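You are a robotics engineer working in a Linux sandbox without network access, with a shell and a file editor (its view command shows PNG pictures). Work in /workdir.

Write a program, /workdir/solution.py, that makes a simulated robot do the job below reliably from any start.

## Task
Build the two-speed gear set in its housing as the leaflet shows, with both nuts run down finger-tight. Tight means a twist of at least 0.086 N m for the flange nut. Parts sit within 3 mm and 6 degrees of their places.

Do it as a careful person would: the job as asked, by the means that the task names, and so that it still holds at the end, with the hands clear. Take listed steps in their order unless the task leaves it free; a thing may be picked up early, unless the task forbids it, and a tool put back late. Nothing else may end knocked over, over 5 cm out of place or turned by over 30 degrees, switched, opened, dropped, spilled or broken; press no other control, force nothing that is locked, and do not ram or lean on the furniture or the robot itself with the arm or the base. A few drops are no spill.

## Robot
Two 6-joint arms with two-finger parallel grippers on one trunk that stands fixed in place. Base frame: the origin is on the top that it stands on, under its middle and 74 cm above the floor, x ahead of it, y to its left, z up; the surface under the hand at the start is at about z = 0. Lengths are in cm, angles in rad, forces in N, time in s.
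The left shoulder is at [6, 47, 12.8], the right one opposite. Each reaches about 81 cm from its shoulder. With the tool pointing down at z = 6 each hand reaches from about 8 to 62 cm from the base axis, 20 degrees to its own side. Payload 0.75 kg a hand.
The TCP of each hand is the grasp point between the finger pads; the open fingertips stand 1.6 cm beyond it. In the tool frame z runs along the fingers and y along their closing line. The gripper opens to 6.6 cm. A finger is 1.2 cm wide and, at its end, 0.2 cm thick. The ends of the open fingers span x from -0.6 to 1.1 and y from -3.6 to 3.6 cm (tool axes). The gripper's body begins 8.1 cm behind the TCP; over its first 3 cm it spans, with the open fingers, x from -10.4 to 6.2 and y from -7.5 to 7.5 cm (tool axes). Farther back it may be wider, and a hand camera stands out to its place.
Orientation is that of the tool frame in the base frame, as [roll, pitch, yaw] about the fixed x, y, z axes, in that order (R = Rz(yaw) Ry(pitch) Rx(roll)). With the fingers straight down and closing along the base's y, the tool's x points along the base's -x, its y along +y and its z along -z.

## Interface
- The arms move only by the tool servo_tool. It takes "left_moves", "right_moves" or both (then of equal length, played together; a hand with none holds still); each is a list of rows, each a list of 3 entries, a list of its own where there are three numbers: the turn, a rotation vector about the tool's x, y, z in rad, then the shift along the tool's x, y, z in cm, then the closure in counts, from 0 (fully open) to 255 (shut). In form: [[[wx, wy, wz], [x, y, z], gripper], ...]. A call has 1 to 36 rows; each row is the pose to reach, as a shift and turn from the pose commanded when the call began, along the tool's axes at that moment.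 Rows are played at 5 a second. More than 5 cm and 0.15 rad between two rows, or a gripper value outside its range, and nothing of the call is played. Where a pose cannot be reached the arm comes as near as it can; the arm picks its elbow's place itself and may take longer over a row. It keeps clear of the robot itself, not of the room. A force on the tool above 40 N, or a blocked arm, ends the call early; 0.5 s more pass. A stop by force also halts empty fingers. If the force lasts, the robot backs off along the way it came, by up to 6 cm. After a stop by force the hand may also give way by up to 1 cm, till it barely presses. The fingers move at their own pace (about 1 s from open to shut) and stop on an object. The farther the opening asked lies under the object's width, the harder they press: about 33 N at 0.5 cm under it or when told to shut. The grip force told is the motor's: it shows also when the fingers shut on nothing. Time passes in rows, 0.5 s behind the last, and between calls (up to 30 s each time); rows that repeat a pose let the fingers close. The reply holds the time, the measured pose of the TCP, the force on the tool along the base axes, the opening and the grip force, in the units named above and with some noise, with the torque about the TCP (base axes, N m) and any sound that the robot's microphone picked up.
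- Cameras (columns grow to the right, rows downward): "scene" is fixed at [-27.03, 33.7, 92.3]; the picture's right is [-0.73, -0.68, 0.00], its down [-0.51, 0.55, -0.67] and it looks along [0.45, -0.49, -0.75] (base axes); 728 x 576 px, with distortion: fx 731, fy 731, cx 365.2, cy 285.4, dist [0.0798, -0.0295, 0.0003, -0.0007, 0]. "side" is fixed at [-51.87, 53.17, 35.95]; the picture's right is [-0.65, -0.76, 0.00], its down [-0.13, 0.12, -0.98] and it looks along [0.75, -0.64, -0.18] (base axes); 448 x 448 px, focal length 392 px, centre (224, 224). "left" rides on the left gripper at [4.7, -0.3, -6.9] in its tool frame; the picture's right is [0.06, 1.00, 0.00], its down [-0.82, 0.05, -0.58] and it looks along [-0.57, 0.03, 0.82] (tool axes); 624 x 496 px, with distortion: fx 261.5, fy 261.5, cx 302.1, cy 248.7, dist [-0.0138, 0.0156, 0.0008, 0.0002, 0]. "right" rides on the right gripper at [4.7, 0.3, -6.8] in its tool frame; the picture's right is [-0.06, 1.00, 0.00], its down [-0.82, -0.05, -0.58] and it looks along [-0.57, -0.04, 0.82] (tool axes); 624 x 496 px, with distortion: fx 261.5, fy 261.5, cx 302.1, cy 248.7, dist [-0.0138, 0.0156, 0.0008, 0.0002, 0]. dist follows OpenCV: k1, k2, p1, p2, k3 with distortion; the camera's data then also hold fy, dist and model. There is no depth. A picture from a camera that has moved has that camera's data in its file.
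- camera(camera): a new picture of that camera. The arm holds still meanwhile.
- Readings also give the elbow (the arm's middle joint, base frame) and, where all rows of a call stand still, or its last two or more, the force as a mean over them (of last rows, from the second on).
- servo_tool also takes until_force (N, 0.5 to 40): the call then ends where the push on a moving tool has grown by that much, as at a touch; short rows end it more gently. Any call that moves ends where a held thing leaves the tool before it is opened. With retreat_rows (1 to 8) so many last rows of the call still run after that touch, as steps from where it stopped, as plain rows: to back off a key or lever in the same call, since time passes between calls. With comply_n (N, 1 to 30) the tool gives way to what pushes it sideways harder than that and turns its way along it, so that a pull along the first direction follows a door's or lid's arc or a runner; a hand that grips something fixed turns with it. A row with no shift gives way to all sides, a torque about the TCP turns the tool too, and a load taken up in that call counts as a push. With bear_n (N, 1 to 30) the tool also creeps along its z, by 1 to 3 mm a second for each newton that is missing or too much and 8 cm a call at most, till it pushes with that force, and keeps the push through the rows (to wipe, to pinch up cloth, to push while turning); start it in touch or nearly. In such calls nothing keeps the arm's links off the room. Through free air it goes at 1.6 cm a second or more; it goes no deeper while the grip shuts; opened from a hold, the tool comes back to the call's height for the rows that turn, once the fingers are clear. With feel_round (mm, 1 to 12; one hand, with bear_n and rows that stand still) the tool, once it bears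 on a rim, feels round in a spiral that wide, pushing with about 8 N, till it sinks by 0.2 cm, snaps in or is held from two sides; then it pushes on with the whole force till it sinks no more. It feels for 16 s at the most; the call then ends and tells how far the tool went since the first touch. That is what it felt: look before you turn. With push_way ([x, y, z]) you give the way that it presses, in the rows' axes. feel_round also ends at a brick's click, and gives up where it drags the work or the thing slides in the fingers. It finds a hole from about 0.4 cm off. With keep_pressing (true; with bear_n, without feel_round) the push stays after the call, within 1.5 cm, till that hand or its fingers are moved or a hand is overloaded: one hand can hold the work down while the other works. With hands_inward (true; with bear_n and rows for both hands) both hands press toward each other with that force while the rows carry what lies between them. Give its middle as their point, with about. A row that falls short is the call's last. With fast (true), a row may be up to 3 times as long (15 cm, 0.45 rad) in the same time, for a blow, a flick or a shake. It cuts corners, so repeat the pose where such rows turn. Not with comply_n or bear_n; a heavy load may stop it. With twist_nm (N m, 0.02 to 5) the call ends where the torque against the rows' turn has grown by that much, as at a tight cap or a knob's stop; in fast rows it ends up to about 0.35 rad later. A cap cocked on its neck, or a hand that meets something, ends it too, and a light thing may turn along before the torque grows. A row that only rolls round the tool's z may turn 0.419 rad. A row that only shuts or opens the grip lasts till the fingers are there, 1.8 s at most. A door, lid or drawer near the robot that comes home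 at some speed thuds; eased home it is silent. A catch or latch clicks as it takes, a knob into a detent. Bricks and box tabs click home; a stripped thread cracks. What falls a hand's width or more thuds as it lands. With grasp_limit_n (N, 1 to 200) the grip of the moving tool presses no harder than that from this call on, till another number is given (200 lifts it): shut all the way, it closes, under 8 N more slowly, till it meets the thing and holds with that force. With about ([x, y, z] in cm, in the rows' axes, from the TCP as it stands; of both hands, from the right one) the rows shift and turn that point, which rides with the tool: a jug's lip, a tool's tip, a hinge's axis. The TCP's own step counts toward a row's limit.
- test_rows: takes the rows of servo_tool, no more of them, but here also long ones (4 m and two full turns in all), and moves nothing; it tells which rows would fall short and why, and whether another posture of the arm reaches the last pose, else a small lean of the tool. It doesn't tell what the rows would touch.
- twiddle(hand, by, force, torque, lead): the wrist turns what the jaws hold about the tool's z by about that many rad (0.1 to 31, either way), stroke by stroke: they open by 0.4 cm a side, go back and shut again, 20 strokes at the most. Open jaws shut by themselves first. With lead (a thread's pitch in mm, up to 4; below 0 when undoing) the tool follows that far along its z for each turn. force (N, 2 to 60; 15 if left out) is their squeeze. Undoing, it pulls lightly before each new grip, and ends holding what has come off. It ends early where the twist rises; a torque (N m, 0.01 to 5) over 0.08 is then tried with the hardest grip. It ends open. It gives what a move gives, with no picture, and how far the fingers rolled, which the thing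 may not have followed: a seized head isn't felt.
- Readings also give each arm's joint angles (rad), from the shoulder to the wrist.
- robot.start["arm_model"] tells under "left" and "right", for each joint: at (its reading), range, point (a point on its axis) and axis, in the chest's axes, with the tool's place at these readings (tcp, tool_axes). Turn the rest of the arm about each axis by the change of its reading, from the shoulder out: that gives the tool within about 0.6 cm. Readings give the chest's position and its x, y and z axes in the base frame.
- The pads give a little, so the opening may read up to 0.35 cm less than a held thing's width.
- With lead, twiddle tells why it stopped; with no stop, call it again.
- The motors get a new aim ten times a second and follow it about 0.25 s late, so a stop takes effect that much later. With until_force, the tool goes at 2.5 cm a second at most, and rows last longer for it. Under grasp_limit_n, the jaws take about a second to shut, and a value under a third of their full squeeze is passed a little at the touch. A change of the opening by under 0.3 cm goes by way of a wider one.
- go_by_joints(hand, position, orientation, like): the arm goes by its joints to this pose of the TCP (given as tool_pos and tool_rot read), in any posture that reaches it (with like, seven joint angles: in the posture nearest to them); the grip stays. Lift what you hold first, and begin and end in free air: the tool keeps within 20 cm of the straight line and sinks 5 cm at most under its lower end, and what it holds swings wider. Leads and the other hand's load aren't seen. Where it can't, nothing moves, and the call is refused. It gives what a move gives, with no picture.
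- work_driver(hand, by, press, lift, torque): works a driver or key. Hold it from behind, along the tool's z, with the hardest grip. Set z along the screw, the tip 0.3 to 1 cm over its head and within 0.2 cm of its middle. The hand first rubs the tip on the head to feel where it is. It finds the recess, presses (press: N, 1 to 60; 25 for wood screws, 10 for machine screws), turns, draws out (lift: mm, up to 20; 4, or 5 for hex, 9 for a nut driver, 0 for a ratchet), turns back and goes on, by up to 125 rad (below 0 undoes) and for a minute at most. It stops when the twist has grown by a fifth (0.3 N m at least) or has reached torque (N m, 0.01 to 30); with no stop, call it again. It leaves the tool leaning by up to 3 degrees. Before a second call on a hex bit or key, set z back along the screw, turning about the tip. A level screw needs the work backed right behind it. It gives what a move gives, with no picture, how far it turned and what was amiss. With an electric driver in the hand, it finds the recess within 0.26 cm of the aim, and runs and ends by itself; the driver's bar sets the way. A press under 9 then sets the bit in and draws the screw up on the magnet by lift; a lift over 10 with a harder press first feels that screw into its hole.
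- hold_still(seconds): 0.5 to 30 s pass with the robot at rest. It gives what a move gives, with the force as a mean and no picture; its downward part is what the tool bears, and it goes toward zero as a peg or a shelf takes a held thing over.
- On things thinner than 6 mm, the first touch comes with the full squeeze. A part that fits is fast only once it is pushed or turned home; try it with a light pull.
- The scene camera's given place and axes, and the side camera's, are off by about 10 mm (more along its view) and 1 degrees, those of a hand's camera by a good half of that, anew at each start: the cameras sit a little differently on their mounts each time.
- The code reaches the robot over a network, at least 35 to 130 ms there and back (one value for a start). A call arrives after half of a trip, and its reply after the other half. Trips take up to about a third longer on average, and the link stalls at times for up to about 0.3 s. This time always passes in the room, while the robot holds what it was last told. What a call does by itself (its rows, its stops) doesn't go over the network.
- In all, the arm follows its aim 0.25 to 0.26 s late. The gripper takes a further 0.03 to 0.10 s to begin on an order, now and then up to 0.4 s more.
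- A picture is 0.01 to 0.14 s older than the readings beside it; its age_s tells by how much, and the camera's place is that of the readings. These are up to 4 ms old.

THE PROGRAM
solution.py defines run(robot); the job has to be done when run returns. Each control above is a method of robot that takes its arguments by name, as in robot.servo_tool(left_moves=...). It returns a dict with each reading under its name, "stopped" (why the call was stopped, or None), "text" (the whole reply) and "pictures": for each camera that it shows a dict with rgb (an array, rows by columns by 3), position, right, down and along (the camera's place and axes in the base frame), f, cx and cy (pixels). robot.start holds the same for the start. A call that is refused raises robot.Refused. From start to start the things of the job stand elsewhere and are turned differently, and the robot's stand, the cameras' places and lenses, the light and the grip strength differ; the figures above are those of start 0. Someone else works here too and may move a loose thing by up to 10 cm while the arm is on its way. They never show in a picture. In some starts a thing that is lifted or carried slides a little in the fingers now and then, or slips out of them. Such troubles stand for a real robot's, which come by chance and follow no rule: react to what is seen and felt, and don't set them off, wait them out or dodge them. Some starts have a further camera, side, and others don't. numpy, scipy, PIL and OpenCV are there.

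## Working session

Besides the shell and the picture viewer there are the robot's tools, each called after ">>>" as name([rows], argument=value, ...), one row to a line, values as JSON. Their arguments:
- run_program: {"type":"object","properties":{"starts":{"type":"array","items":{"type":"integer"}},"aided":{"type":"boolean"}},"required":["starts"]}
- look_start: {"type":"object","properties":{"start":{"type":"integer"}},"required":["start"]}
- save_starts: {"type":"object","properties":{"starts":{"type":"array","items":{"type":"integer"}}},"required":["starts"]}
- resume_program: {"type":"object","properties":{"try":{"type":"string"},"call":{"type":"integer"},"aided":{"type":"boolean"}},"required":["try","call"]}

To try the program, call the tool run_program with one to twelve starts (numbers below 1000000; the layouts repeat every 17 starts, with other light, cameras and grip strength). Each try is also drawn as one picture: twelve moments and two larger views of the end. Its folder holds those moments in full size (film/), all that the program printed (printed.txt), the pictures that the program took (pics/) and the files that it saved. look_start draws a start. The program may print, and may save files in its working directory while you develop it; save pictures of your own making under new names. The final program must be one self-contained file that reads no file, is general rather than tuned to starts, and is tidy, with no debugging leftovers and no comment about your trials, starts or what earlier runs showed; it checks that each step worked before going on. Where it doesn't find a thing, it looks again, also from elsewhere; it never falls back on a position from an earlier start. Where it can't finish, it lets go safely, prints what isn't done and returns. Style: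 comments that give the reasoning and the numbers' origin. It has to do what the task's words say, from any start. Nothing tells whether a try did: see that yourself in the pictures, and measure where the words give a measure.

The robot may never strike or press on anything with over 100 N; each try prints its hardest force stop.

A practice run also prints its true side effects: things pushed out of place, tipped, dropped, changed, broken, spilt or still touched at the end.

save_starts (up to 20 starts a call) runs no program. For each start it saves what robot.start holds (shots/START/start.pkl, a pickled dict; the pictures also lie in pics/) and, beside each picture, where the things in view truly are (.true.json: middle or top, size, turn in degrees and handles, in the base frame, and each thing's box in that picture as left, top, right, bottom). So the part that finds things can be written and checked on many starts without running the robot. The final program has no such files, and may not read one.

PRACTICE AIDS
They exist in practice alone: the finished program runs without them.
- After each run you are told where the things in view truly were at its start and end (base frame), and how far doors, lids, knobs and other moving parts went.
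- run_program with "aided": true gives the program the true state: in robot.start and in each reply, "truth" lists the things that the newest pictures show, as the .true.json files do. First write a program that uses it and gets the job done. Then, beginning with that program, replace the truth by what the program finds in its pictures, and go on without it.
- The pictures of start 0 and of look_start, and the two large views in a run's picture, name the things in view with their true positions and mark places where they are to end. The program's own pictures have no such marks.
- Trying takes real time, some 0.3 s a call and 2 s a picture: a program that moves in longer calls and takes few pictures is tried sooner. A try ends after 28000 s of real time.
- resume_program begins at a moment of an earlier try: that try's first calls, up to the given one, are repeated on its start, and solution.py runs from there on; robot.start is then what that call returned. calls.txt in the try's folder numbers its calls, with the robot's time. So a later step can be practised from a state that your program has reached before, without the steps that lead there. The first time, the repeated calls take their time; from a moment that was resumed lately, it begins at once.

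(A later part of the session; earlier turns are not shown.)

```bash
cd /workdir && sed -n 1,520p src/g_job.py
```

```text
# ---------------------------------------------------------------------------
# The job
# ---------------------------------------------------------------------------

# at: the axis in the housing; top: the height at which the part's foot first meets something;
# seat: the height at which its foot ends. The order is the leaflet's; the heights are those of the
# pockets and the parts, added up.
Step = namedtuple("Step", "shape at top seat")
STEPS = [
    Step(BEARING, INPUT, DECK, 1.9),
    Step(BEARING, OUTPUT, DECK, 1.9),
    Step(INPUT_SHAFT, INPUT, 2.9, 2.0),
    Step(OUTPUT_SHAFT, OUTPUT, 2.9, 2.0),
    Step(SMALL_DRIVE, INPUT, SHAFT_TOP, 3.5),
    Step(LARGE_DRIVEN, OUTPUT, SHAFT_TOP, 3.5),
    Step(SLEEVE, INPUT, SHAFT_TOP, 4.9),
    Step(COLLAR, OUTPUT, SHAFT_TOP, 4.9),
    Step(FORK, RAIL_AT, BOSS_TOP, BOSS_TOP),
    Step(RAIL, RAIL_AT, BOSS_TOP + FORK.height, 3.4),
    Step(LARGE_DRIVE, INPUT, SHAFT_TOP, 6.9),
    Step(SMALL_DRIVEN, OUTPUT, SHAFT_TOP, 6.9),
    Step(PLATE, (0, 0), STUD_TOP, PILLAR_TOP),
    Step(BEARING, INPUT, SHAFT_TOP, 9.0),
    Step(BEARING, OUTPUT, SHAFT_TOP, 9.0),
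    Step(NUT, STUDS[0], STUD_TOP, PLATE_TOP),
    Step(NUT, STUDS[1], STUD_TOP, PLATE_TOP),
]
# A stroke on a nut is five of its six flats, as much as the wrist has; the lead is in cm a turn.
STROKE, LEAD = 5 * PI / 3, 0.15
# The task asks for 0.086 N m; half as much again covers the scatter of the wrist's friction.
TIGHT = 0.13
# So far back from its seat, the fork's prongs are half a centimetre clear of the collar.
UNHOOKED = 2.2

# grasp: the tool in the part's frame; opening: of the fingers as they come down;
# goal: the part's pose at the end.
Move = namedtuple("Move", "cost arm thing grasp opening goal")


def foot_height(shape, pose):
    """The highest point of a part's foot; a degree of tilt is put down to the measuring."""
    foot = shape.corners[shape.corners[:, 2] < 0.15] * [1, 1, 0]
    return max((carry(pose, foot)[:, 2] - 0.02 * norm(foot, axis=1)).max(), pose[2, 3])


def grasps(shape, pitch):
    """The tool in the part's frame, for each heading."""
    # Slanted fingers grip higher by as much as a corner of their tips dips.
    height = shape.grip_height + min(max(0.64 * pitch, -0.36 * pitch), 0.2)
    # On a lying part the tips reach past its axis, as far as the table lets them, or it pops out.
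    past = np.clip(shape.width / 2 - 0.1 - 0.63 * abs(np.cos(pitch)), 0, 0.5)
    past *= np.sign(pitch) * (abs(pitch) > 0.7)
    return (about(Z, shape.headings) @ hand_pose((past, 0, height), 0.0, pitch)
            @ shift(-TIP_X * (shape is not NUT), 0, -TIP_Z))


class Job(Bench):
    """troubles: how often each step has failed; shunned: hand poses at which this step failed."""

    def __init__(self, robot):
        super().__init__(robot)
        self.troubles = dict.fromkeys(STEPS, 0)
        self.shunned = []

    # -- choosing an arm and a grasp --

    def strain(self, arm, tools, thing, opening):
        """How ill each tool pose suits the arm: under 1 is easy, 100 or more cannot be.

        It grows near a joint's limit, with the hand's slant, and close to anything but thing.
        """
        hand = hand_points(opening)
        points, joints = carry(tools, hand), arm.joints_for(tools)
        margin = np.minimum(arm.margin(tools), arm.margin(shift(z=1.5) @ tools))
        slant = np.arccos(np.clip(-tools[:, 2, 2], -1, 1))
        # The hand has to stay over the table, by a tenth of the way back from its tips.
        within = (margin >= 0) & ((points[..., 2] + 0.1 * hand[:, 2]).min(1) > 0)
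        cost = (100 * ~within + 3 * np.maximum(0.3 - margin, 0) + 0.04 * joints[:, 5] ** 2
                + slant + 2 * slant ** 2)
        # Close to the trunk, an arm that reaches over to the other side brushes the camera post.
        cost += 4 * ((tools[:, 0, 3] < 12) & (tools[:, 1, 3] * SHOULDERS[arm.side][1] < 0))
        for pose in self.shunned:
            same_place = norm(tools[:, :2, 3] - pose[:2, 3], axis=1) < 3
            cost += same_place & (tools[:, :3, 0] @ pose[:3, 0] > 0.9)
        if within.any():
            points = points[within]
            room = self.room(points, thing, points[..., 2].min() + 0.3)
            body = points[:, hand[:, 2] < -6]
            in_bins = np.minimum(body[..., 0] - self.bins, 8.5 - body[..., 2]).max(1, initial=0)
            cost[within] += 100 * (room < 0.05) + 0.4 / np.maximum(room, 0.05) + 2 * in_bins
        return cost

    def best_move(self, thing, goal, top, any_yaw=False):
        """The arm and the grasp that best suit both the part's place and its goal.

        top: the height from which the part is lowered; any_yaw: it may end turned any way.
        """
        shape, moves = thing.shape, []
        # The heading may change on the way by any turn that leaves the part looking the same.
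        count = len(shape.headings)
        turns = np.arange(count) - np.arange(count)[:, None]
        barred = (turns * shape.fold % count != 0) & (not any_yaw)
        pitches = [0, 0.15, -0.15, 0.3, -0.3, 0.45, -0.45, 0.6]
        if max(tilt_of(thing.pose), tilt_of(goal)) > 0.6:
            pitches += [0.78, 0.92, 1.05, PI / 2, -PI / 2, 2.5]  # to set a fallen part up again
        if shape is NUT and top == STUD_TOP:
            # The wrist is to turn it, so it is taken from straight above and by its flats.
            pitches, barred[1::2] = [0], True
        for pitch, arm in itertools.product(pitches, self.arms):
            at_best = abs(pitch) + 2 * pitch ** 2 + 0.2
            if tilt_of(goal) < 0.1 and any(move.cost < at_best for move in moves):
                break
            grips = grasps(shape, pitch)
            # 0.8 cm a side is more than the hand lands off; in a tight spot less has to do.
            for gap, handicap in (1.6, 0), (0.7, 2):
                opening = min(shape.width + gap, FULL_OPEN)
                pick = handicap + self.strain(arm, thing.pose @ grips, thing, opening)
                if pick.min() < 100:
                    break
            place = self.strain(arm, goal @ grips, thing, shape.width + 0.5)
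            place += 100 * (arm.margin(shift(z=top + 0.5 - goal[2, 3]) @ goal @ grips) < 0)
            cost = pick[:, None] + place + 1000 * barred
            i, j = np.unravel_index(cost.argmin(), cost.shape)
            moves.append(Move(cost[i, j], arm, thing, grips[i], opening,
                              goal @ about(Z, turns[i, j] * 2 * PI / count)))
        return min(moves, key=lambda move: move.cost)

    # -- picking up --

    def sort_rack(self):
        """Tell the rods in the rack apart: the input shaft is dark, and the rail is thin."""
        def lightness(hole):
            return np.median(view.tints(carry(hole, np.outer(np.linspace(3, 7, 20), UP)))[:, 0])

        def thinness(hole):
            rail, shaft = (view.fit(rod, hole @ shift(z=feet[rod]), doubt(0.03, 0.03, 0.01, 0.01))
                           for rod in (RAIL, OUTPUT_SHAFT))
            return rail.share - shaft.share

        # The shafts rest on their shoulders, the rail on the bottom of its hole.
        rack, feet = self.rack, dict(zip(RODS, (0.9, 0.9, 0.4)))
        arm = self.arms[int(rack.pose[1, 3] < 0)]
        heading = wrap(yaw_of(rack.pose), PI)
        point = carry(rack.pose, 4 * UP)
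        arm.opening = FULL_OPEN
        self.travel(arm, arm.leaned(hand_pose(point, heading, 0.45) @ shift(-2, 0, -13), point))
        view = arm.look(self.things)
        rack.pose = view.hunt(RACK, rack.pose, doubt(0.5, 0.2, 0.01, 0.03), 3, 16).pose
        holes = sorted((rack.pose @ shift(y=y) for y in (-5, 0, 5)), key=lightness)
        holes[1:] = sorted(holes[1:], key=thinness)
        for shape, hole in zip(RODS, holes):
            self.loose.append(Thing(shape, hole @ shift(z=feet[shape]), rack))

    def examine(self, arm, thing, reach):
        """Measure a loose part from close by, and tell whether it is still there.

        Someone may have moved it, so it is sought within reach of where it was.
        """
        view, shape, fits = arm.look(self.things), thing.shape, []
        if thing.rack:
            rack = thing.rack
            fit = view.hunt(RACK, rack.pose, doubt(0.2, 0.2, 0.01, 0.01), 8, 10)
            if fit.share > 0.6:
                for other in [other for other in self.loose if other.rack] + [rack]:
                    other.pose = fit.pose @ inv(rack.pose) @ other.pose
            fits = [view.hunt(shape, thing.pose, doubt(0.1, 0.03, 0.01, 0.3, 0.5), 10, 6)]
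        elif reach and shape in ON_TABLE:
            view.things.remove(thing)
            plan = Plan(view, thing.pose[:3, 3], reach + shape.radius, shape.face, 0.125)
            fits = [fit for fit in self.candidates(arm, view, shape, plan)
                    if self.room(fit.pose[None, :3, 3], thing) > 0.5]
            thing.stray &= not fits
        if not fits and thing.stray:
            view.single_out(shape, arm.table_tint)
            fits = [fit_stray(view, shape, thing.pose, 16)]
        elif not fits:  # close to it, or from a slanted hand, a finger may hide half of the part
            spread = doubt(0.35, 0.08, 0.005, 0.04)
            fit = view.hunt(shape, thing.pose, spread, 3, 20 if reach else 12)
            fits = [fit] * bool(credit(fit) > 0.55 or not reach)
        dbg("  examine", [(round(float(fit.share), 2), fit.count, between(thing.pose, fit.pose)) for fit in fits])
        if not fits:
            return False
        fit = min(fits, key=lambda fit: apart(fit.pose, thing.pose))
        if fit.share < 0.45 and not (thing.stray and contrast(view, shape, fit.pose) > 0.3):
            return False
        # Of the poses that look alike, keep the one nearest to the old, for the grasp's sake.
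        change = yaw_of(inv(thing.pose) @ fit.pose)
        least = wrap(change, 2 * PI / shape.fold) if shape.fold else 0
        thing.pose = fit.pose @ about(Z, least - change)
        return True

    def approach(self, move, tries):
        """Bring the open hand over the part, and tell whether it still lies as planned."""
        arm, thing, planned = move.arm, move.thing, move.thing.pose
        arm.opening = FULL_OPEN
        above = shift(z=4 + 0.5 * thing.shape.radius) @ planned @ move.grasp @ shift(-1)
        self.travel(arm, arm.leaned(above, planned[:3, 3]))
        if not self.examine(arm, thing, 6):
            dbg("GONE")
            self.loose.remove(thing)
            self.lost_at = planned[:2, 3]
            return False
        change = between(planned, thing.pose)
        # A tilt that is hard to measure must not keep it from being picked for ever.
        return norm(change[:3]) < 1.2 and norm(change[3:]) < 0.15 + 0.05 * tries

    def pick(self, move, task):
        """Go down round the part, look at it once more, shut the fingers and lift it."""
        arm, thing, shape = move.arm, move.thing, move.thing.shape
        arm.opening = move.opening
        tool = thing.pose @ move.grasp
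        above = shift(z=shape.height - shape.grip_height + 0.8) @ tool
        if not arm.move(above, tool, pace=2.5, rest=1):
            raise Trouble(f"the hand was stopped on its way down to the {shape.name}")
        if not self.examine(arm, thing, 0):
            raise Trouble(f"the {shape.name} is not between the fingers")
        arm.settle(thing.pose @ move.grasp)
        arm.grip(0)
        arm.hold = inv(arm.tool) @ thing.pose
        dbg("  gripped", arm.width, between(inv(move.grasp), arm.hold) * [10, 10, 10, 1e3, 1e3, 1e3])
        arm.hold[1, 3] -= carry(arm.hold, shape.grip_height * UP)[1]  # the pads have centred it
        self.loose.remove(thing)
        arm.held, arm.grasp = thing, move.grasp
        arm.check_hold()
        if not self.threaded(arm, task):
            self.draw_out(arm, task, RACK.height + 0.4)

    # -- fitting --

    def watch(self, arm):
        """Measure the hand against the housing and the part in it; gives the foot's height."""
        view = self.sight(arm)
        if arm.held.shape is not RAIL:  # once its foot is hidden, too little of it shows
            self.measure_hold(arm, view)
        return foot_height(arm.held.shape, arm.tool @ arm.hold)

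    def measure_hold(self, arm, view):
        """See how the part sits in the fingers: near where it should, or else slipped far."""
        shape = arm.held.shape
        # Between the pads a part can slide two ways, and swing about the closing line.
        slides = restate(shift(-TIP_X, 0, 0.4 - TIP_Z) @ arm.hold) * [1, 0, 1, 0, 0.6, 0]
        fits = []
        for size, tries, reach in (0.08, 6, 8), (0.4, 40, 24):
            spread = doubt(0.04, 0.02, 0.01, 0.5 * size, shape.grip_height)
            spread += size ** 2 * slides @ slides.T
            fits.append(view.hunt(shape, arm.tool @ arm.hold, spread, tries, reach))
            dbg("  held", fits[-1].share, fits[-1].count, between(arm.tool @ arm.hold, fits[-1].pose) * [10, 10, 10, 1e3, 1e3, 1e3], arm.width, truth_off(fits[-1].pose, shape))
            if fits[0].share > 0.72 and tilt_of(inv(arm.tool @ arm.hold) @ fits[0].pose) < 0.03:
                break
        # A wide slip is believed only if it fits better by more than chance gives so many edges.
        near, wide = fits[0], fits[-1]
        fit = wide if (wide.share - near.share) * min(near.count, wide.count) ** 0.5 > 0.8 else near
        if credit(fit) > 0.35 and fit.count >= 40:
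            arm.hold = inv(arm.tool) @ fit.pose
        # To make up for more than this, the hand would have to lean into the work.
        if tilt_of(arm.grasp @ arm.hold) > 0.4:
            arm.grasp = inv(arm.hold)
            raise Trouble(f"the {shape.name} has swung in the fingers")

    def felt(self, arm, played):
        """After a move with a part in the fingers: the height that its foot has reached."""
        arm.check_hold()
        if not played:
            raise Trouble(f"the {arm.side} arm was stopped with the {arm.held.shape.name}")
        return (arm.tool @ arm.hold)[2, 3]

    def bring(self, arm, *poses, **how):
        """Move the held part through poses; gives the height that its foot has reached."""
        played = arm.move(*[pose @ inv(arm.hold) for pose in poses], **how)
        dbg("  bring", poses[-1][2, 3], between(poses[-1], arm.tool @ arm.hold) * [10, 10, 10, 1e3, 1e3, 1e3], arm.width)
        return self.felt(arm, played)

    def wiggle(self, arm, pose, twist):
        """Press the held part toward pose, lightly at first, while it circles and turns."""
        part = np.linspace(0, 1, 24)
        # Three rounds that widen to 0.28 cm and close again; the joints' play takes up half of it.
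        ways = 0.28 * np.sin(PI * part ** 0.7) * np.exp(6j * PI * part)
        poses = [shift(way.real, way.imag, 0.35 * (1 - t)) @ about(Z, twist * np.sin(2 * PI * t))
                 for t, way in zip(part, ways)]
        played = arm.follow(pose @ poses @ inv(arm.hold), touching=True)
        dbg("  wiggle", pose[2, 3], between(pose, arm.tool @ arm.hold) * [10, 10, 10, 1e3, 1e3, 1e3], arm.width)
        return self.felt(arm, played)

    def goal(self, task):
        """A part's pose in the gear set, turned to suit the hexagon or the teeth that it meets."""
        goal = self.housing.pose @ shift(*task.at, task.seat)
        if task.shape in GEARS:
            keyed = [thing for thing in self.built if thing.shape.fold == 6][-1]
            yaw, teeth = yaw_of(inv(goal) @ keyed.pose), len(task.shape.headings)
            if task.at == OUTPUT:  # it turns against its drive gear, with a gap facing each tooth
                yaw = (PI - (SMALL[0] + LARGE[0] - teeth) * yaw) / teeth
            return goal @ about(Z, yaw)
        if task.shape is FORK:
            return goal @ about(Z, np.arctan2(*np.subtract(RAIL_AT, OUTPUT)[::-1]))
        if task.shape is RAIL:  # it passes through both the fork and the boss under it
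            goal[:2, 3] = (goal[:2, 3] + self.built[-1].pose[:2, 3]) / 2
        return goal

    def release(self, arm, goal):
        """Let go of the part on its seat, and rise."""
        thing, shape = arm.held, arm.held.shape
        pose = goal @ about(Z, yaw_of(inv(goal) @ arm.tool @ arm.hold))
        arm.grip(shape.width + 0.8, push=0.4)
        arm.held, thing.pose, thing.rack = None, pose, None
        self.built.append(thing)
        above = shift(z=shape.height - shape.grip_height + 1.5) @ arm.tool
        if shape is BEARING:
            # It can wedge as it drops the last millimetres, so the fingertips push it home.
            # Aiming 0.7 cm too deep makes about 8 N.
            arm.move(above, pace=1.5)
            arm.grip(2.2)
            push = carry(pose, (shape.face - 0.7) * UP) - carry(above, [TIP_X, 0, TIP_Z])
            pressing = shift(*push) @ above
            arm.move(shift(z=1.2) @ pressing, pressing, pace=0.7, touching=True, rest=1)
            dbg("  pressed", between(pressing, arm.tool) * [10, 10, 10, 1e3, 1e3, 1e3])
            arm.move(shift(z=-0.7) @ above, pace=1.5)
            arm.opening = shape.width + 0.8
        arm.move(above, pace=1.5, rest=2)

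    def inspect(self, arm):
        """See that the last part is on its seat; if not, it counts as loose or lost again."""
        thing, task = self.built[-1], STEPS[len(self.built) - 1]
        shape, seat = thing.shape, self.goal(task)
        spread = doubt(0.1, 0.2, 0.06 if shape is BEARING else 0.02,
                       0.3 if shape is INPUT_SHAFT else 0.05)
        # First from where the hand is, then from other sides.
        lookouts = self.close_looks(carry(seat, shape.face * UP), 14)
        for arm, lookout in itertools.chain([(arm, None)], lookouts):
            if lookout is not None:
                arm.opening = FULL_OPEN
                self.travel(arm, lookout)
            view = self.sight(arm)
            fit = view.hunt(shape, thing.pose, spread, 10, 6)
            dbg("  seated", fit.share, fit.count, between(seat, fit.pose) * [10, 10, 10, 1e3, 1e3, 1e3], truth_off(fit.pose, shape))
            # A hole has the edges of the rod that should fill it, so the colour must agree too.
            if (credit(fit) > 0.42
                    and colour_of(view, shape, fit.pose, arm.table_tint) == shape.colour):
                break
        else:
            self.lost_at = self.built.pop().pose[:2, 3]
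            raise Trouble(f"the {shape.name} is not to be seen on its seat")
        dbg("  TRUTH", truth_near(seat, 3, shape.name))
        # Most parts either drop home or stay a whole ledge too high, which is 0.5 cm or more.
        # A bearing can wedge just short of its seat, and its clear edges allow a closer check.
        allowed = min(0.13 + 0.03 * self.troubles[task], 0.22) if shape is BEARING else 0.5
        if foot_height(shape, fit.pose) > task.seat + allowed or apart(fit.pose, seat) > 0.4:
            thing.pose, thing.stray = fit.pose, True
            self.loose.append(self.built.pop())
            raise Trouble(f"the {shape.name} is not on its seat")
        thing.pose = fit.pose if shape is FORK else seat @ about(Z, yaw_of(inv(seat) @ fit.pose))

    def hover(self, arm, pose):
        """Carry the held part to just over a pose, and measure it there."""
        above, close, gripped = shift(z=1.5) @ pose, shift(z=0.3) @ pose, arm.hold
        self.travel(arm, arm.leaned(above @ inv(arm.hold), above[:3, 3]))
        arm.check_hold()
        self.measure_hold(arm, self.sight(arm, learn=True))
        self.bring(arm, shift(z=0.5) @ close, close, pace=1.0, rest=1)
        if arm.held.shape is RAIL:
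            # The camera looks along the rail, and may take a rim behind it for its foot. The rims
            # have moved on in the second picture, so the smaller of the two slips is believed.
            first, arm.hold = arm.hold, gripped
            self.measure_hold(arm, self.sight(arm))
            arm.hold = min(first, arm.hold, key=lambda hold: apart(hold, gripped))
            self.bring(arm, shift(z=0.5) @ close, close, pace=1.0, rest=1)
        self.watch(arm)

    def insert(self, arm, goal, task):
        """Lower the held part to its seat, working it past whatever holds it up; gives its pose.

        The arm gives like a spring of some 12 N a cm. Aiming at most 0.85 cm beyond the part thus
        keeps the push near 10 N, and a part that stays 0.27 cm over its aim has met something.
        """
        pitch = 2 * PI / task.shape.fold if task.shape in GEARS else 0
        self.hover(arm, level(goal, task.top))
        pose, height, deepest, misses = goal, task.top + 0.3, task.seat - 0.3, 0
        for _ in range(40):
            # The last ledge on which anything can catch is the rim of a pocket, 0.5 cm up.
            home = task.seat + 0.36 + 0.06 * min(misses, 3)
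            aim = max(height - 0.85, deepest)
            height = stuck = self.bring(arm, level(pose, aim), pace=0.4, touching=True)
            if task.seat + 0.15 < height < aim + 0.27:
                continue
            if stuck < home and (stuck := self.watch(arm)) < home:
                return goal
            self.wiggle(arm, level(pose, max(height - 0.5, deepest)), 0.02 + pitch / 8)
            height = self.watch(arm)
            if height < home:
                return goal
            if height > stuck - 0.2:
                misses += 1
                if misses > 10:
                    break
                # Golden sections of a tooth and of a circle never try the same place twice.
                if pitch and height < task.top - 0.8:
                    turns = goal @ about(Z, pitch * np.array([0.382, -0.618]))
                    goal = turns[self.strain(arm, turns @ inv(arm.hold), None, arm.width).argmin()]
                aside = 0.07 * np.sqrt(misses - 1) * np.exp(2.4j * misses)
                height += 0.3
                lifted, pose = level(pose, height), shift(aside.real, aside.imag) @ goal
                self.bring(arm, lifted, level(pose, height), pace=1.0, touching=True)
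        raise Trouble(f"the {task.shape.name} does not go in")

    def hook(self, arm, goal, task):
        """Lay the fork's blade on the rail's boss, and slide its prongs into the groove."""
        # The groove leaves them 0.3 cm of play, so heights are tried in steps of half that.
        for lift in (-0.1, 0.05, -0.25, 0.2):
            self.hover(arm, goal @ shift(UNHOOKED))
            outside, inside = goal @ shift(UNHOOKED, 0, lift), goal @ shift(-0.1, 0, lift)
            self.bring(arm, outside, inside, pace=0.3, touching=True)
            self.watch(arm)
            if apart(arm.tool @ arm.hold, goal) < 0.25:
                return goal
            self.bring(arm, outside, pace=0.5, touching=True)
        raise Trouble("the shift fork does not go into the groove")

    def regrip(self, arm, pose):
        """Open, wind the wrist back, find the nut on its stud and shut on its flats again."""
        thing, arm.held = arm.held, None
        arm.grip(NUT.width + 1)
        arm.roll(-PI / 3 * round((arm.joints[5] + STROKE / 2) / (PI / 3) - 0.25), 0.4)
        fit = self.sight(arm).hunt(NUT, pose, doubt(0.05, 0.2, 0.02, 0.2), 6, 6)
        dbg("  nut", fit.share, fit.pose[2, 3], between(pose, fit.pose) * [10, 10, 10, 1e3, 1e3, 1e3])
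        arm.held, arm.hold = thing, inv(grasps(NUT, 0)[0])
        if credit(fit) > 0.45:
            pose = level(pose, fit.pose[2, 3]) @ about(Z, yaw_of(inv(pose) @ fit.pose))
        flats = pose @ about(Z, np.arange(6) * PI / 3)
        wrist = arm.joints_for(flats @ inv(arm.hold))[:, 5]
        pose = flats[np.where(wrist > LOWEST[5], wrist, np.inf).argmin()]
        arm.settle(pose @ inv(arm.hold))
        arm.grip(0)
        return pose

    def screw(self, arm, goal, task):
        """Run the held nut down, stroke by stroke, till the wrist feels it tight on the plate."""
        if self.threaded(arm, task):
            pose = arm.tool @ arm.hold
            pose = self.regrip(arm, level(goal, pose[2, 3]) @ about(Z, yaw_of(inv(goal) @ pose)))
        else:
            pose = level(goal, task.top)
            pose = pose @ about(Z, arm.joints_for(pose @ inv(arm.hold))[5] + STROKE / 2)
            self.hover(arm, pose)
            self.bring(arm, shift(z=-0.35) @ pose, pace=0.4, touching=True)
        # Free strokes show the wrist's own friction. The stud takes eight; twice that is allowed.
        # Near the plate they are slow, since a stop takes effect a quarter of a second late.
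        idle = []
        for _ in range(16):
            start, low = arm.joints[5], pose[2, 3] < task.seat + 0.25
            if arm.roll(STROKE / 2 - start, 0.15 if low else 0.35, twist_nm=TIGHT):
                idle.append(arm.twist)
            elif arm.holds():
                arm.roll(0.12, 0.03)  # a tight nut keeps up its twist, a rough spot does not
            twist, turned = arm.twist - np.median(idle or 0), arm.joints[5] - start
            dbg("  stroke", turned, "twist", arm.twist, twist, arm.width, truth_near(goal, 3, "nut"))
            if twist > TIGHT and low and arm.holds():
                return goal
            pose = self.regrip(arm, pose @ shift(z=-LEAD * turned / (2 * PI)) @ about(Z, -turned))
            if not arm.holds():
                pose = self.regrip(arm, pose)
                arm.check_hold()
        raise Trouble("the flange nut does not come tight")

    # -- setting down, and handing over by way of the table --

    def put_down(self, arm, pose):
        """Set the held part on the table, or back into the rack."""
        thing, shape = arm.held, arm.held.shape
        if thing.rack:
            self.insert(arm, pose, Step(shape, None, RACK.height, pose[2, 3]))
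        else:
            self.travel(arm, shift(z=1.5) @ pose @ inv(arm.hold))
            self.bring(arm, shift(z=-0.4) @ pose, pace=0.5, touching=True)
        thing.pose, arm.held = level(arm.tool @ arm.hold, pose[2, 3]), None
        thing.stray = tilt_of(pose) > 0.1
        self.loose.append(thing)
        arm.grip(min(shape.width + 1.6, FULL_OPEN))
        arm.move(shift(z=shape.height - shape.grip_height + 1) @ arm.tool, pace=1.5)

    def threaded(self, arm, task):
        """Whether the fingers are on a nut that has begun to go down its stud."""
        pose = arm.tool @ arm.hold
        return (task.shape is NUT and apart(pose, self.goal(task)) < 0.5
                and pose[2, 3] < task.top - 0.2)

    def draw_out(self, arm, task, rise=0.0):
        """Lift the held part slowly by rise, and at least off whatever it has been put on or in."""
        pose = arm.tool @ arm.hold
        if apart(pose, self.goal(task)) < 1.7:
            rise = max(rise, task.top + 0.8 - pose[2, 3])
            if task.shape is FORK:  # out of the groove first, or the collar comes along
                pose = pose @ shift(UNHOOKED)
                self.bring(arm, pose, pace=0.5, touching=True)
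        if rise:
            self.bring(arm, shift(z=rise) @ pose, pace=0.7, touching=True)

    def free_spots(self, thing, rests):
        """Poses in which a part can be set on the table those ways, with room for the fingers."""
        spots = np.array([shift(x, y) @ about(Z, yaw) @ rest
                          for x in range(14, 43, 4) for y in range(-32, 33, 4)
                          for rest in rests for yaw in range(6)])
        corners = carry(spots, thing.shape.corners[::5])
        # Behind x = 44 the leaflet would be in the hand's way.
        spots = spots[(self.room(corners, thing) > 2.3) & (corners[..., 0].max(1) < 44)]
        return np.random.default_rng(0).permutation(spots)[:60]

    def best_relay(self, thing, goal, top):
        """The best move to a spot on the table, and the cost of going on from there to goal."""
        shape, place, relays = thing.shape, thing.pose, [(np.inf, None, np.inf)]
        rests = shape.rests[:1] + [rest for rest in shape.rests[1:]
                                   if 0 < tilt_of(rest) < tilt_of(place) + 0.6]
        if shape is NUT and tilt_of(place) > 1.6:
            # So near the table a hand turns by 1.6 rad at most; from there the nut falls upright.
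            rests[0] = resting(shape, about(Y, 0.25))
        for spot in self.free_spots(thing, rests):
            first = self.best_move(thing, spot, spot[2, 3] + 1)
            if first.cost < 100:
                thing.pose = first.goal
                # Where one relay is not enough, it is a gain to get the part more upright,
                # or to where a slanted hand can take it next.
                slanted = first.goal @ grasps(shape, 0.59 * tilt_of(spot))
```

```bash
cd /workdir && sed -n 520,660p src/g_job.py
```

```text
                slanted = first.goal @ grasps(shape, 0.59 * tilt_of(spot))
                hardship = self.strain(first.arm, slanted, thing, first.opening).min(initial=9)
                onward = min(self.best_move(thing, goal, top, True).cost,
                             60 + 10 * tilt_of(spot) + hardship)
                thing.pose = place
                cost = 0.5 * first.cost + onward + 0.01 * apart(place, spot)
                relays.append((cost, first, onward))
                if sum(onward < 2 for _, _, onward in relays) > 5:
                    break
        return min(relays, key=lambda relay: relay[0])[1:]

    def best_way(self, thing, task):
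        """The best move to the seat; a lying part with like ends may go either end up."""
        shape, ways = thing.shape, []
        poses = [thing.pose]
        if shape in GEARS + (BEARING, SLEEVE, COLLAR, RAIL) and tilt_of(thing.pose) > 1.2:
            poses.append(thing.pose @ shift(z=shape.height) @ about(X, PI))
        for pose in poses:
            thing.pose = pose
            move = self.best_move(thing, self.goal(task), task.top, shape in (INPUT_SHAFT, NUT))
            ways.append((move, pose))
        move, thing.pose = min(ways, key=lambda way: way[0].cost)
        return move

    def fetch(self, task):
        """Pick up a part for the step; one that has fallen goes first, for it may be in the way."""
        for tries in range(8):
            if self.missing([task.shape]):
                self.search(task.shape)
            things = [thing for thing in self.loose if thing.shape is task.shape]
            things = [thing for thing in things if thing.stray] or things
            move = min((self.best_way(thing, task) for thing in things), key=lambda move: move.cost)
            # Setting it down on the way is worth it only in place of an awkward grasp.
            if move.cost > 3:
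                relay, onward = self.best_relay(move.thing, self.goal(task), task.top)
                if onward < move.cost - 2:
                    dbg("RELAY", move.cost, relay.cost, onward, relay.arm.side, relay.goal[:2, 3], tilt_of(relay.goal), tilt_of(relay.grasp @ DOWN))
                    if self.approach(relay, tries):
                        self.pick(relay, task)
                        relay.thing.rack = None
                        self.put_down(relay.arm, relay.goal)
                    continue
            if move.cost >= 100:
                break
            dbg("STEP", task.shape.name, move.arm.side, move.cost, "pitch", tilt_of(move.grasp @ DOWN), "place", np.degrees(yaw_of(move.goal @ move.grasp @ DOWN)))
            if self.approach(move, tries):
                self.pick(move, task)
                return move
        raise Trouble(f"no hand can bring the {task.shape.name} to its place")

    def spot_for_held(self, arm):
        """Its hole in the rack or a proper rest; failing those, it is set down as it hangs."""
        thing, shape = arm.held, arm.held.shape
        proper = (thing.pose @ about(Z, shape.headings) if thing.rack
                  else self.free_spots(thing, shape.rests[:2]))
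        for spots in proper, self.free_spots(thing, [resting(shape, DOWN @ arm.hold)]):
            strain = self.strain(arm, spots @ inv(arm.hold), None, arm.width + 1.6)
            if strain.min() < 100:
                break
            thing.rack = None
        return spots[strain.argmin()]

    # -- the steps --

    def empty_hands(self, task):
        """After trouble: put down what is still held, or note where it was lost."""
        for arm in [arm for arm in self.arms if arm.held]:
            thing, pose = arm.held, arm.tool @ arm.hold
            if arm.holds() and not self.threaded(arm, task):
                self.draw_out(arm, task)
                self.put_down(arm, self.spot_for_held(arm))
                continue
            arm.held = None
            arm.grip(min(thing.shape.width + 1.6, FULL_OPEN))
            # A loss is told late, so the part lies some way back toward where it came from.
            back = thing.pose[:2, 3] - pose[:2, 3]
            self.lost_at = pose[:2, 3] + unit(back) * min(norm(back), 8)
            if thing.rack and norm(back) < 20:  # it may have dropped back into its hole
                self.loose.append(thing)

    def do(self, task):
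        """One step of the leaflet, begun with empty hands."""
        self.empty_hands(task)
        if task.shape is RAIL and self.troubles[task]:  # a failed try may have pushed the fork
            self.inspect(self.working)
        move = self.fetch(task)
        fit_in = {FORK: self.hook, NUT: self.screw}.get(task.shape, self.insert)
        self.release(move.arm, fit_in(move.arm, move.goal, task))
        self.inspect(move.arm)

    def build(self):
        """Go through the leaflet; a step that goes wrong is begun again, six times at most."""
        while len(self.built) < len(STEPS):
            task = STEPS[len(self.built)]
            save(self, len(self.built)) if not self.troubles[task] else 0
            try:
                self.do(task)
                self.shunned = []
            except (Trouble, self.robot.Refused) as trouble:
                dbg("TROUBLE", trouble, truth_near(np.eye(4), 200, task.shape.name))
                self.troubles[task] += 1
                self.shunned.append(self.working.tool)
                if self.troubles[task] > 6:
                    raise
        save(self, 17)

    def stand_back(self, task):
        """Let go of everything and take both hands well away from the work."""
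        for _ in range(3):
            try:
                self.empty_hands(task)
                for arm in sorted(self.arms, key=lambda arm: arm is not self.working):
                    self.fly(arm, self.parking(arm))
                return
            except (Trouble, self.robot.Refused) as trouble:
                print("While standing back:", trouble)
                self.working.grip(FULL_OPEN)


def run(robot):
    """Measure the arms, find the parts, build the gear set and stand back."""
    job = Job(robot)
    try:
        job.calibrate()
        job.survey()
        job.sort_rack()
        job.build()
    except Exception as trouble:  # whatever it was, the hands still have to let go safely
        dbg("GIVEUP", repr(trouble), "" if isinstance(trouble, Trouble) else "EXC " + _tb.format_exc().replace("\n", " "))
        names = [task.shape.name for task in STEPS[len(job.built):]]
        print(f"Stopped: {trouble}. Not fitted: {', '.join(names)}.")
    job.stand_back(STEPS[min(len(job.built), len(STEPS) - 1)])
```

```bash
cd /workdir && sed -n 305,320p src/e_arm.py; sed -n 1,250p src/f_bench.py
```

```text
        mount = self.told_mount @ step(trim[12:])
        if self.fingers:
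            seen, weight = self.fingers
            weight = inv(inv(weight + 1e-3 * np.eye(6)) + doubt(0.02, 0.05, 0.02, 0.003, TIP_Z))
            errors.append(between(seen, inv(mount)) @ np.linalg.cholesky(weight))
        if self.sightings:
            joints, seen, roots = map(np.array, zip(*self.sightings))
            off = between(seen, inv(self.true_tool(joints, trim) @ mount) @ housing)
            off = np.einsum("ni,nij->nj", off, roots)
            # A sighting that is far off the others fades out.
            errors.append((off / (1 + (off ** 2).sum(1, keepdims=True) / 30) ** 0.25).ravel())
        return np.concatenate(errors)


# ---------------------------------------------------------------------------
# The bench: where things are, and how a hand gets about between them
# ---------------------------------------------------------------------------

ON_TABLE = (PLATE, RACK, FORK, LARGE_DRIVE, LARGE_DRIVEN, SMALL_DRIVE, SMALL_DRIVEN, BEARING,
            SLEEVE, COLLAR, NUT)
COUNTS = {BEARING: 4, NUT: 2}
# A fallen part as two pictures show it: what speaks for it at all, and how well its edges fit.
Clue = namedtuple("Clue", "evidence edges pose")
# Looks at the housing that between them turn every joint: distance, spin, lean and pitch.
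POSTURES = (30, 0, 0.5), (25, 1.3, 0.1, 0.3), (23, 2.5, 0.3), (22, 0.3), (25, -1.3, 0.1, 0.3)
# As far as the two hands reach.
TABLE = np.array(list(itertools.product(range(2, 63, 4), range(-54, 55, 4), [1.0])))


def hand_pose(point, heading, pitch=0.0):
    """The tool at a point, its camera looking along heading, its fingers raised by pitch."""
    return shift(*point) @ about(Z, heading) @ about(Y, -pitch) @ DOWN


def ground_tints(view, shape, pose, gap):
    """The colours of the ground just outside a shape."""
    corners = carry(pose, shape.corners).astype(np.float32)
    points, ways = along(cv2.convexHull(corners[:, :2].copy())[:, 0], 60)
    points = np.insert(points + gap * ways[:, ::-1] * [1, -1], 2, corners[:, 2].min(), 1)
    hidden = shape.hides(carry(inv(pose), points), (inv(pose) @ view.pose)[:3, 3])
    return view.tints(points[~hidden])


def bareness(view, shape, pose, table_tint):
    """How much of the ground round a shape has the table's hue."""
    _, red, blue = (ground_tints(view, shape, pose, 0.1 + 0.15 * shape.radius) - table_tint).T
    # Shade and lamps shift a colour between warm and cold, but hardly toward green or purple.
    return np.mean((abs(red + blue) < 0.07) & (abs(red - blue) < 0.18))


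def contrast(view, shape, pose):
    """From 0 to 1, how well the marked hue fills a part's outline and ends there."""
    inside = carry(pose, shape.patch if shape is BEARING else shape.inside)
    hull = cv2.convexHull(np.float32(view.pixels(carry(pose, shape.corners))))[:, 0]
    points, ways = along(hull, 60)
    gap = 0.25 * view.focal[0] / norm(view.pose[:3, 3] - pose[:3, 3])
    outside = points + gap * ways[:, ::-1] * [1, -1]
    # What a finger hides speaks neither for nor against it.
    within, around = (np.nan_to_num(sample(view.marked, pixels[None]), nan=0.4).mean()
                      for pixels in (view.pixels(inside), outside))
    return within * (1 - around) ** 2


def from_above(shape, rest):
    """What a part lying that way shows from above, as a flat shape; and the part's pose in it."""
    if tilt_of(rest) == 0:
        return shape, rest
    rest = shift(*-carry(rest, shape.corners).mean(0)[:2]) @ rest
    points, ways = shape.edges(carry(inv(rest), 50 * UP))
    points = carry(rest, points)
    flat = Shape(face=points[:, 2].mean())
    flat.edge(np.insert(points[:, :2], 2, flat.face, 1), ways @ rest[:3, :3].T)
    return flat, rest


def middle_of(shape, pose):
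    return carry(pose, (shape.corners.min(0) + shape.corners.max(0)) / 2)


def settled(shape, pose):
    """The nearest pose in which the part rests on the table, if there is one close by."""
    rolls = about(Z, shape.headings * (shape.fold != 1))
    ups = np.vstack([(rest @ rolls)[:, 2, :3] for rest in shape.rests]) @ pose[:3, :3].T
    middle = shift(*middle_of(shape, pose))
    flat = middle @ turn(np.cross(ups[ups[:, 2].argmax()], UP)) @ inv(middle) @ pose
    gap = carry(flat, shape.corners)[:, 2].min()
    return shift(z=-gap) @ flat if gap < 0.6 and ups[:, 2].max() > 0.9 else pose


def fit_stray(view, shape, pose, reach):
    """A fallen part most likely lies flat; it is let tilt only where that fits clearly better."""
    def hunt(start, spread, tries):
        to_part = restate(inv(shift(*middle_of(shape, start))) @ start)
        spread = to_part @ spread @ to_part.T + doubt(0, 0, 0, 0.2 * (shape.fold > 1))
        return view.hunt(shape, start, spread, tries, reach)

    flat = hunt(settled(shape, pose), doubt(0.4, 0.05, 0.005, 0.15), 8)
    tilted = hunt(pose, doubt(0.4, 0.5, 0.2, 0.15), 16)
    sunk = carry(tilted.pose, shape.corners)[:, 2].min() < -0.35
    return flat if sunk or credit(tilted) < credit(flat) + 0.1 else tilted


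def colour_of(view, shape, pose, table_tint=None):
    """A part's colour, judged against the table (best that round it) to cancel the light."""
    if table_tint is None:
        table_tint = np.median(ground_tints(view, shape, pose, 1.2), 0)
    tints = view.tints(carry(pose, shape.patch), (shape, pose))
    light, red, blue = np.median(tints, 0) - table_tint
    # The limits lie midway between the materials' values.
    if max(red, -blue) > 0.22:
        return "red" if red > -blue else "bronze"
    # Black and grey parts stay bluish even where they glare.
    return "bright" if light - 3 * blue > -0.35 else "dark"


class Bench:
    """What is known of the table.

    posts: obstacles that are no part of the job; working: the arm that went to the work last;
    lost_at: where a part was last seen before it went missing.
    """

    def __init__(self, robot):
        self.robot = robot
        self.arms = [Arm(robot, side) for side in SHOULDERS]
        self.housing = Thing(HOUSING, np.eye(4))
        self.posts = [Thing(POST, np.eye(4))] + [Thing(ARM_FOOT, shift(*at[:2]))
                                                 for at in SHOULDERS.values()]
        self.loose, self.built = [], []
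        self.working, self.lost_at = self.arms[0], None
        self.dice = np.random.default_rng(0)

    @property
    def things(self):
        return [self.housing] + self.built + self.loose

    @property
    def rack(self):
        return next(thing for thing in self.loose if thing.shape is RACK)

    @property
    def bins(self):
        """From this x on, bins 8 cm high may stand along the back of the table."""
        return self.housing.pose[0, 3] + 26

    # -- getting about --

    def room(self, points, but=None, floor=0.0):
        """The least distance of each set of points from all that rises above floor."""
        nearest = np.full(points.shape[:-2], 5.0)
        for thing in self.things + self.posts:
            reach = norm(points[..., :2] - thing.pose[:2, 3], axis=-1).min()
            if thing is not but and reach < thing.shape.radius + 5:
                local = carry(inv(thing.pose), points)
                for slab in thing.shape.slabs:
                    if thing.pose[2, 3] + slab.high[2] > floor:
                        nearest = np.minimum(nearest, slab.distance(local).min(-1))
        return nearest

    def travel(self, arm, goal, rest=1):
        """Take a hand to a pose; the other one first gets out of the way."""
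        self.working = arm
        for other in self.arms:
            if other is not arm and abs(other.tool[1, 3]) < 40:
                self.fly(other, self.parking(other))
        self.fly(arm, goal, rest)

    def parking(self, arm):
        """Ahead of its own shoulder, where the other arm never comes."""
        x, y, _ = SHOULDERS[arm.side]
        return hand_pose((x + 22, 0.92 * y, 18), 0.0)

    def routes(self, arm, goal):
        """The straight way, and ways round what is in the middle through the arm's own side."""
        def over_housing(stops):
            places = carry(inv(self.housing.pose), np.array(stops)[:, :3, 3] * [1, 1, 0])
            return HOUSING.slabs[1].distance(np.linspace(places[:-1], places[1:], 30)).min() < 4

        direct = arm.line(arm.tool, goal, 5.0)
        middle, routes = direct[len(direct) // 2], [[arm.tool, goal]]
        for x, y in (26, 0.5), (34, 0.8), (16, 0.5):
            via = shift(*(x, y * SHOULDERS[arm.side][1]) - middle[:2, 3]) @ middle
            via = via @ about(Z, arm.joints_for(middle)[5] - arm.joints_for(via)[5])
            routes.append([arm.tool, via, goal])
        # What falls into the housing may be beyond the fingers, so a load goes round it if it can.
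        return sorted(routes, key=over_housing) if arm.held else routes

    def fly(self, arm, goal, rest=0):
        """Up, across and down, as low as leaves the hand and its load 1.4 cm of room.

        That is more than the arm trails its aim by, and a part that slips has not far to fall.
        """
        arm.slack = np.eye(4)
        points, pivot = hand_points(max(arm.width, arm.opening)), [0, 0, TIP_Z]
        if arm.held:
            load = carry(arm.hold, arm.held.shape.corners[::3])
            points, pivot = np.vstack([points, load]), arm.hold[:3, 3]
        start = arm.tool
        lowest = 10 if max(start[0, 3], goal[0, 3]) > self.bins - 11 else 4
        ways = []
        for stops, height in itertools.product(self.routes(arm, goal), range(lowest, 20, 2)):
            tops = [shift(z=max(height - carry(pose, pivot)[2], 0)) @ pose for pose in stops]
            tops = [arm.leaned(pose, carry(pose, pivot)) for pose in tops]
            across = [pose for a, b in zip(tops, tops[1:]) for pose in arm.line(a, b, 1.5)]
            ways.append((self.room(carry(np.array(across), points)).min(), tops))
            if ways[-1][0] > 1.4:
                break
        room, tops = max(ways, key=lambda way: way[0])
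        dbg("fly", arm.side, goal[:3, 3], "room", room, "z", tops[0][2, 3], len(tops))
        stops = [a for a, b in zip(tops + [goal], [start] + tops) if not np.allclose(a, b)]
        if stops and not arm.move(*stops, rest=rest):
            raise Trouble(f"the {arm.side} arm was stopped on its way")

    def viewpoint(self, arm, point, distance, spin=0.0, lean=0.0, pitch=0.0, slope=0.13):
        """A pose from which the camera sees a point at that distance.

        The line of sight has that slope to the tool's z; the fingertips are at 0.5.
        The hand is spun from facing outward, and leans toward the shoulder.
        """
        outward = point - SHOULDERS[arm.side]
        pose = (shift(*point) @ about(Z, np.arctan2(outward[1], outward[0])) @ about(Y, -lean)
                @ hand_pose((0, 0, 0), spin, pitch)
                @ shift(slope * distance - arm.mount[0, 3], 0, -distance - arm.mount[2, 3]))
        return arm.leaned(pose, point)

    # -- the housing, and the arms' errors measured against it --

    def overviews(self):
        """Pictures of the whole table: the scene camera's, then one from each raised hand."""
        yield View(self.robot.camera(camera="scene")["pictures"]["scene"])
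        for arm in self.arms:
            arm.move(hand_pose((18, SHOULDERS[arm.side][1] / 3, 26), 0.0), rest=2)
            view = arm.look()
            arm.move(self.parking(arm))
            yield view

    def spot_housing(self):
        """Find the housing roughly; gives the picture, and the housing's pose in its camera."""
        for view in self.overviews():
            places = Plan(view, (30, 0), 36, HOUSING.face, 0.25).find(HOUSING, 3)
            spread = doubt(1, 1, 0.03, 0.05)  # the cameras are off by 1 cm and a degree or two
            fits = [view.fit(HOUSING, pose @ about(Z, yaw), spread, (6, 4, 3, 2, 1.5))
                    for _, pose in places for yaw in (0, PI)]
            best = max(fits, key=credit)
            # Laid over it the wrong way round, the shape still finds two thirds of its edges.
            if best.share > 0.72:
                self.housing.pose = on_table(best.pose)
                return view, inv(view.pose) @ best.pose
        raise Trouble("the housing is nowhere to be seen")

    def spot_leaflet(self, views):
        """The leaflet stands behind the work and faces the robot; the hands must keep off it."""
        anywhere_behind = np.diag(np.square([5, 14, 0.3, 0.01, 0.03, 0.12]))
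        for view in views:
            fit = view.hunt(LEAFLET, shift(51), anywhere_behind, 60, 60)
            dbg("leaflet", fit.share, fit.count, fit.pose[:3, 3], yaw_of(fit.pose))
            # Straight lines are everywhere, so nearly all of its outline has to show.
            if fit.share > 0.87 and fit.count > 70:
                self.posts.append(Thing(LEAFLET_BULK, on_table(fit.pose)))
                return

    def solve(self, arms, housing_doubt=1e-4):
        """Fit the arms' trims, and the housing's place, to all sightings."""
        def housing(v):
```

```bash
cd /workdir && grep -n "POST\|def post_shape" -A3 src/c_parts.py | head -60; cat dev/hook.py; cat x.py; cat build.py
```

```text
212:def post_shape(*steps):
213-    """A round obstacle, from (radius, height) pairs."""
214-    s = Shape()
215-    for radius, height in steps:
--
272:POST, ARM_FOOT = post_shape((5.5, 8), (4, 90)), post_shape((9.5, 17))
273-
274-
275-class Thing:
# ---- development hooks (not part of the final file) ----
import pickle as _pk, time as _time, traceback as _tb, sys as _sys, io as _io, os as _os, glob as _glob
np.set_printoptions(precision=2,suppress=True,linewidth=190)
_SH={k:v for k,v in list(globals().items()) if isinstance(v,Shape)}
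_CL={k:v for k,v in list(globals().items()) if isinstance(v,type) and v.__module__==Shape.__module__}
_NM={id(v):k for k,v in {**_SH,**_CL}.items()}
class _P(_pk.Pickler):
    def persistent_id(s,o): return 'robot' if isinstance(o,_Log) else 'view' if isinstance(o,View) else _NM.get(id(o))
class _U(_pk.Unpickler):
    def persistent_load(s,k): return _L if k=='robot' else None if k=='view' else globals()[k]
_L=None
def _stack(): 
    f=_sys._getframe(2); o=[]
    while f and f.f_code.co_name not in('run',):
        if not f.f_code.co_name.startswith(('_','<')): o.append(f.f_code.co_name)
        f=f.f_back
    return o[::-1]
def _rec(kind,**k):
    if _L: _pk.dump(dict(k,kind=kind,call=_L.n,t=_L.t,stack=_stack()),_L.f); _L.f.flush()
def dbg(*a):
    if _L: print('[%d %.0fs]'%(_L.n,_L.t),*[round(float(x),3) if isinstance(x,(float,np.floating)) else x for x in a],file=_L.txt,flush=True)
class _Log:
    def __init__(s,robot):
        s.r=robot; s.start=robot.start; s.Refused=robot.Refused; s.f=open('rec.pkl','wb'); s.txt=open('dbg.txt','w'); s.n=0; s.t=0; s.truth=None; _os.makedirs('im',exist_ok=True)
    def __getattr__(s,n):
        def _f(**k):
            r=getattr(s.r,n)(**k); s.n+=1; s.t=r.get('time_s',s.t); q=dict(r); q['pictures']={}
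            if r.get('truth'): s.truth=r['truth']
            for c,p in r.get('pictures',{}).items():
                p['id']='%d_%s'%(s.n,c); cv2.imwrite('im/%s.png'%p['id'],p['rgb'][...,::-1]); q['pictures'][c]=dict(p,rgb=None)
            _rec('call',name=n,args=k,reply=q)
            if n!='camera':
                x=[l for l in r['text'].split('\n') if l.strip() and not l.startswith(('left_','right_','chest','time_s')) and 'joints allow' not in l and 'stops so far' not in l]
                if r['stopped'] or x: dbg('   >>',n,x or r['stopped'])
            return r
        return _f
def _wrap(cls,name,after):
    f=getattr(cls,name)
    def _g(s,*a,**k):
        r=f(s,*a,**k); after(s,r,*a,**k); return r
    setattr(cls,name,_g)
def _v(s,r,p,things=()): s.id=p.get('id'); s.covers=[]
_wrap(View,'__init__',_v)
_wrap(View,'cover',lambda s,r,c,margin=4: s.covers.append((carry(inv(s.pose),c),margin)))
def _fit(s,r,shape,pose,spread,reaches=(5,3,2,1.5),expected=None,**k):
    _rec('fit',view=s.id,cam=s.pose,shape=_NM.get(id(shape)),pose=pose,spread=spread,reaches=reaches,expected=expected,fit=tuple(r),things=[(_NM.get(id(t.shape)),t.pose) for t in s.things],covers=list(s.covers))
_wrap(View,'fit',_fit)
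def _look(s,v,*a,**k): _rec('look',view=v.id,cam=v.pose,side=s.side,joints=s.joints,tool=s.tool,covers=list(v.covers),width=s.width)
_wrap(Arm,'look',_look)
def _play(s,r,aims,**k): _rec('play',side=s.side,aim=aims[-1],n=len(aims),joints=s.joints,tool=s.tool,ok=r)
_wrap(Arm,'play',_play)
def save(o,name='end'):
    with open('state_%s.pkl'%name,'wb') as f: _P(f).dump(o)
    dbg('STATE',name)
def load(run,name):
    with open(_glob.glob('/workdir/runs/%s*/state_%s.pkl'%(run,name))[0],'rb') as f: return _U(f).load()
_run=run
def run(robot):
    global _L
    _L=_Log(robot); t=_time.time()
    try: (globals().get('dev_run') or _run)(_L)
    except Exception as e: m=' > '.join('%s:%d'%(f.name,f.lineno) for f in _tb.extract_tb(e.__traceback__))+' '+repr(e); print(m); dbg('EXC',m)
    print('calls',_L.n,'sim',_L.t,'real',round(_time.time()-t),'cpu',round(_time.process_time()))
def truth_near(goal,r=1.5,name=''):
    return ['%s %s z%s tilt%s yaw%s'%(t['name'],t['centre'][:2],t['foot_top_z'],t['tilt'],t['yaw']) for t in (_L.truth or []) if norm(np.array(t['centre'][:2])-goal[:2,3])<r and name in t['name']]
def resume(robot,run,k):
    job=load(run,k)
    for arm in job.arms: arm.view=View(robot.camera(camera=arm.side)['pictures'][arm.side])
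    return job
def truth_off(pose,shape):
    c=carry(pose,{'shift fork':[-2.3,0,1.2],'bearing plate':[0,-1.15,.5]}.get(shape.name,[0,0,{'shaft':8.2,' rail':6.8}.get(shape.name[-5:],round(shape.height+.01,1))/2]))
    T=[t for t in (_L.truth or []) if shape.name in t['name']]
    if not T: return ''
    t=min(T,key=lambda t:norm(c-t['centre']))
    return 'ERR %s tilt%s yaw%.0f'%(np.round((c-t['centre'])*10,1),t['tilt'],wrap(np.degrees(yaw_of(pose))-t['yaw'],360/shape.fold) if shape.fold else 0)
_in=Job.inspect; _n=[0]
def inspect(s,arm):
    _in(s,arm)
    if s.built[-1].shape is FORK and not _n[0] and int(abs(s.robot.start['left_tool_pos'][0])*100)%3==1:
        _n[0]=1; dbg('DEVINTERRUPT'); s.built[-1].stray=True; s.loose.append(s.built.pop()); raise Trouble('dev: fork again')
Job.inspect=inspect
import sys,glob,re
src=''.join(open(f).read() for f in sorted(glob.glob('/workdir/src/*.py')))
if 'final' in sys.argv:
    src=''.join(l for l in src.splitlines(True) if not re.match(r'\s*(dbg|save)\(',l))
    src=src.rstrip()+'\n'
else:
    src+='\n'+open('/workdir/dev/hook.py').read()+''.join(open(f).read() for f in sys.argv[1:])
compile(src,'solution.py','exec'); open('/workdir/solution.py','w').write(src)
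```

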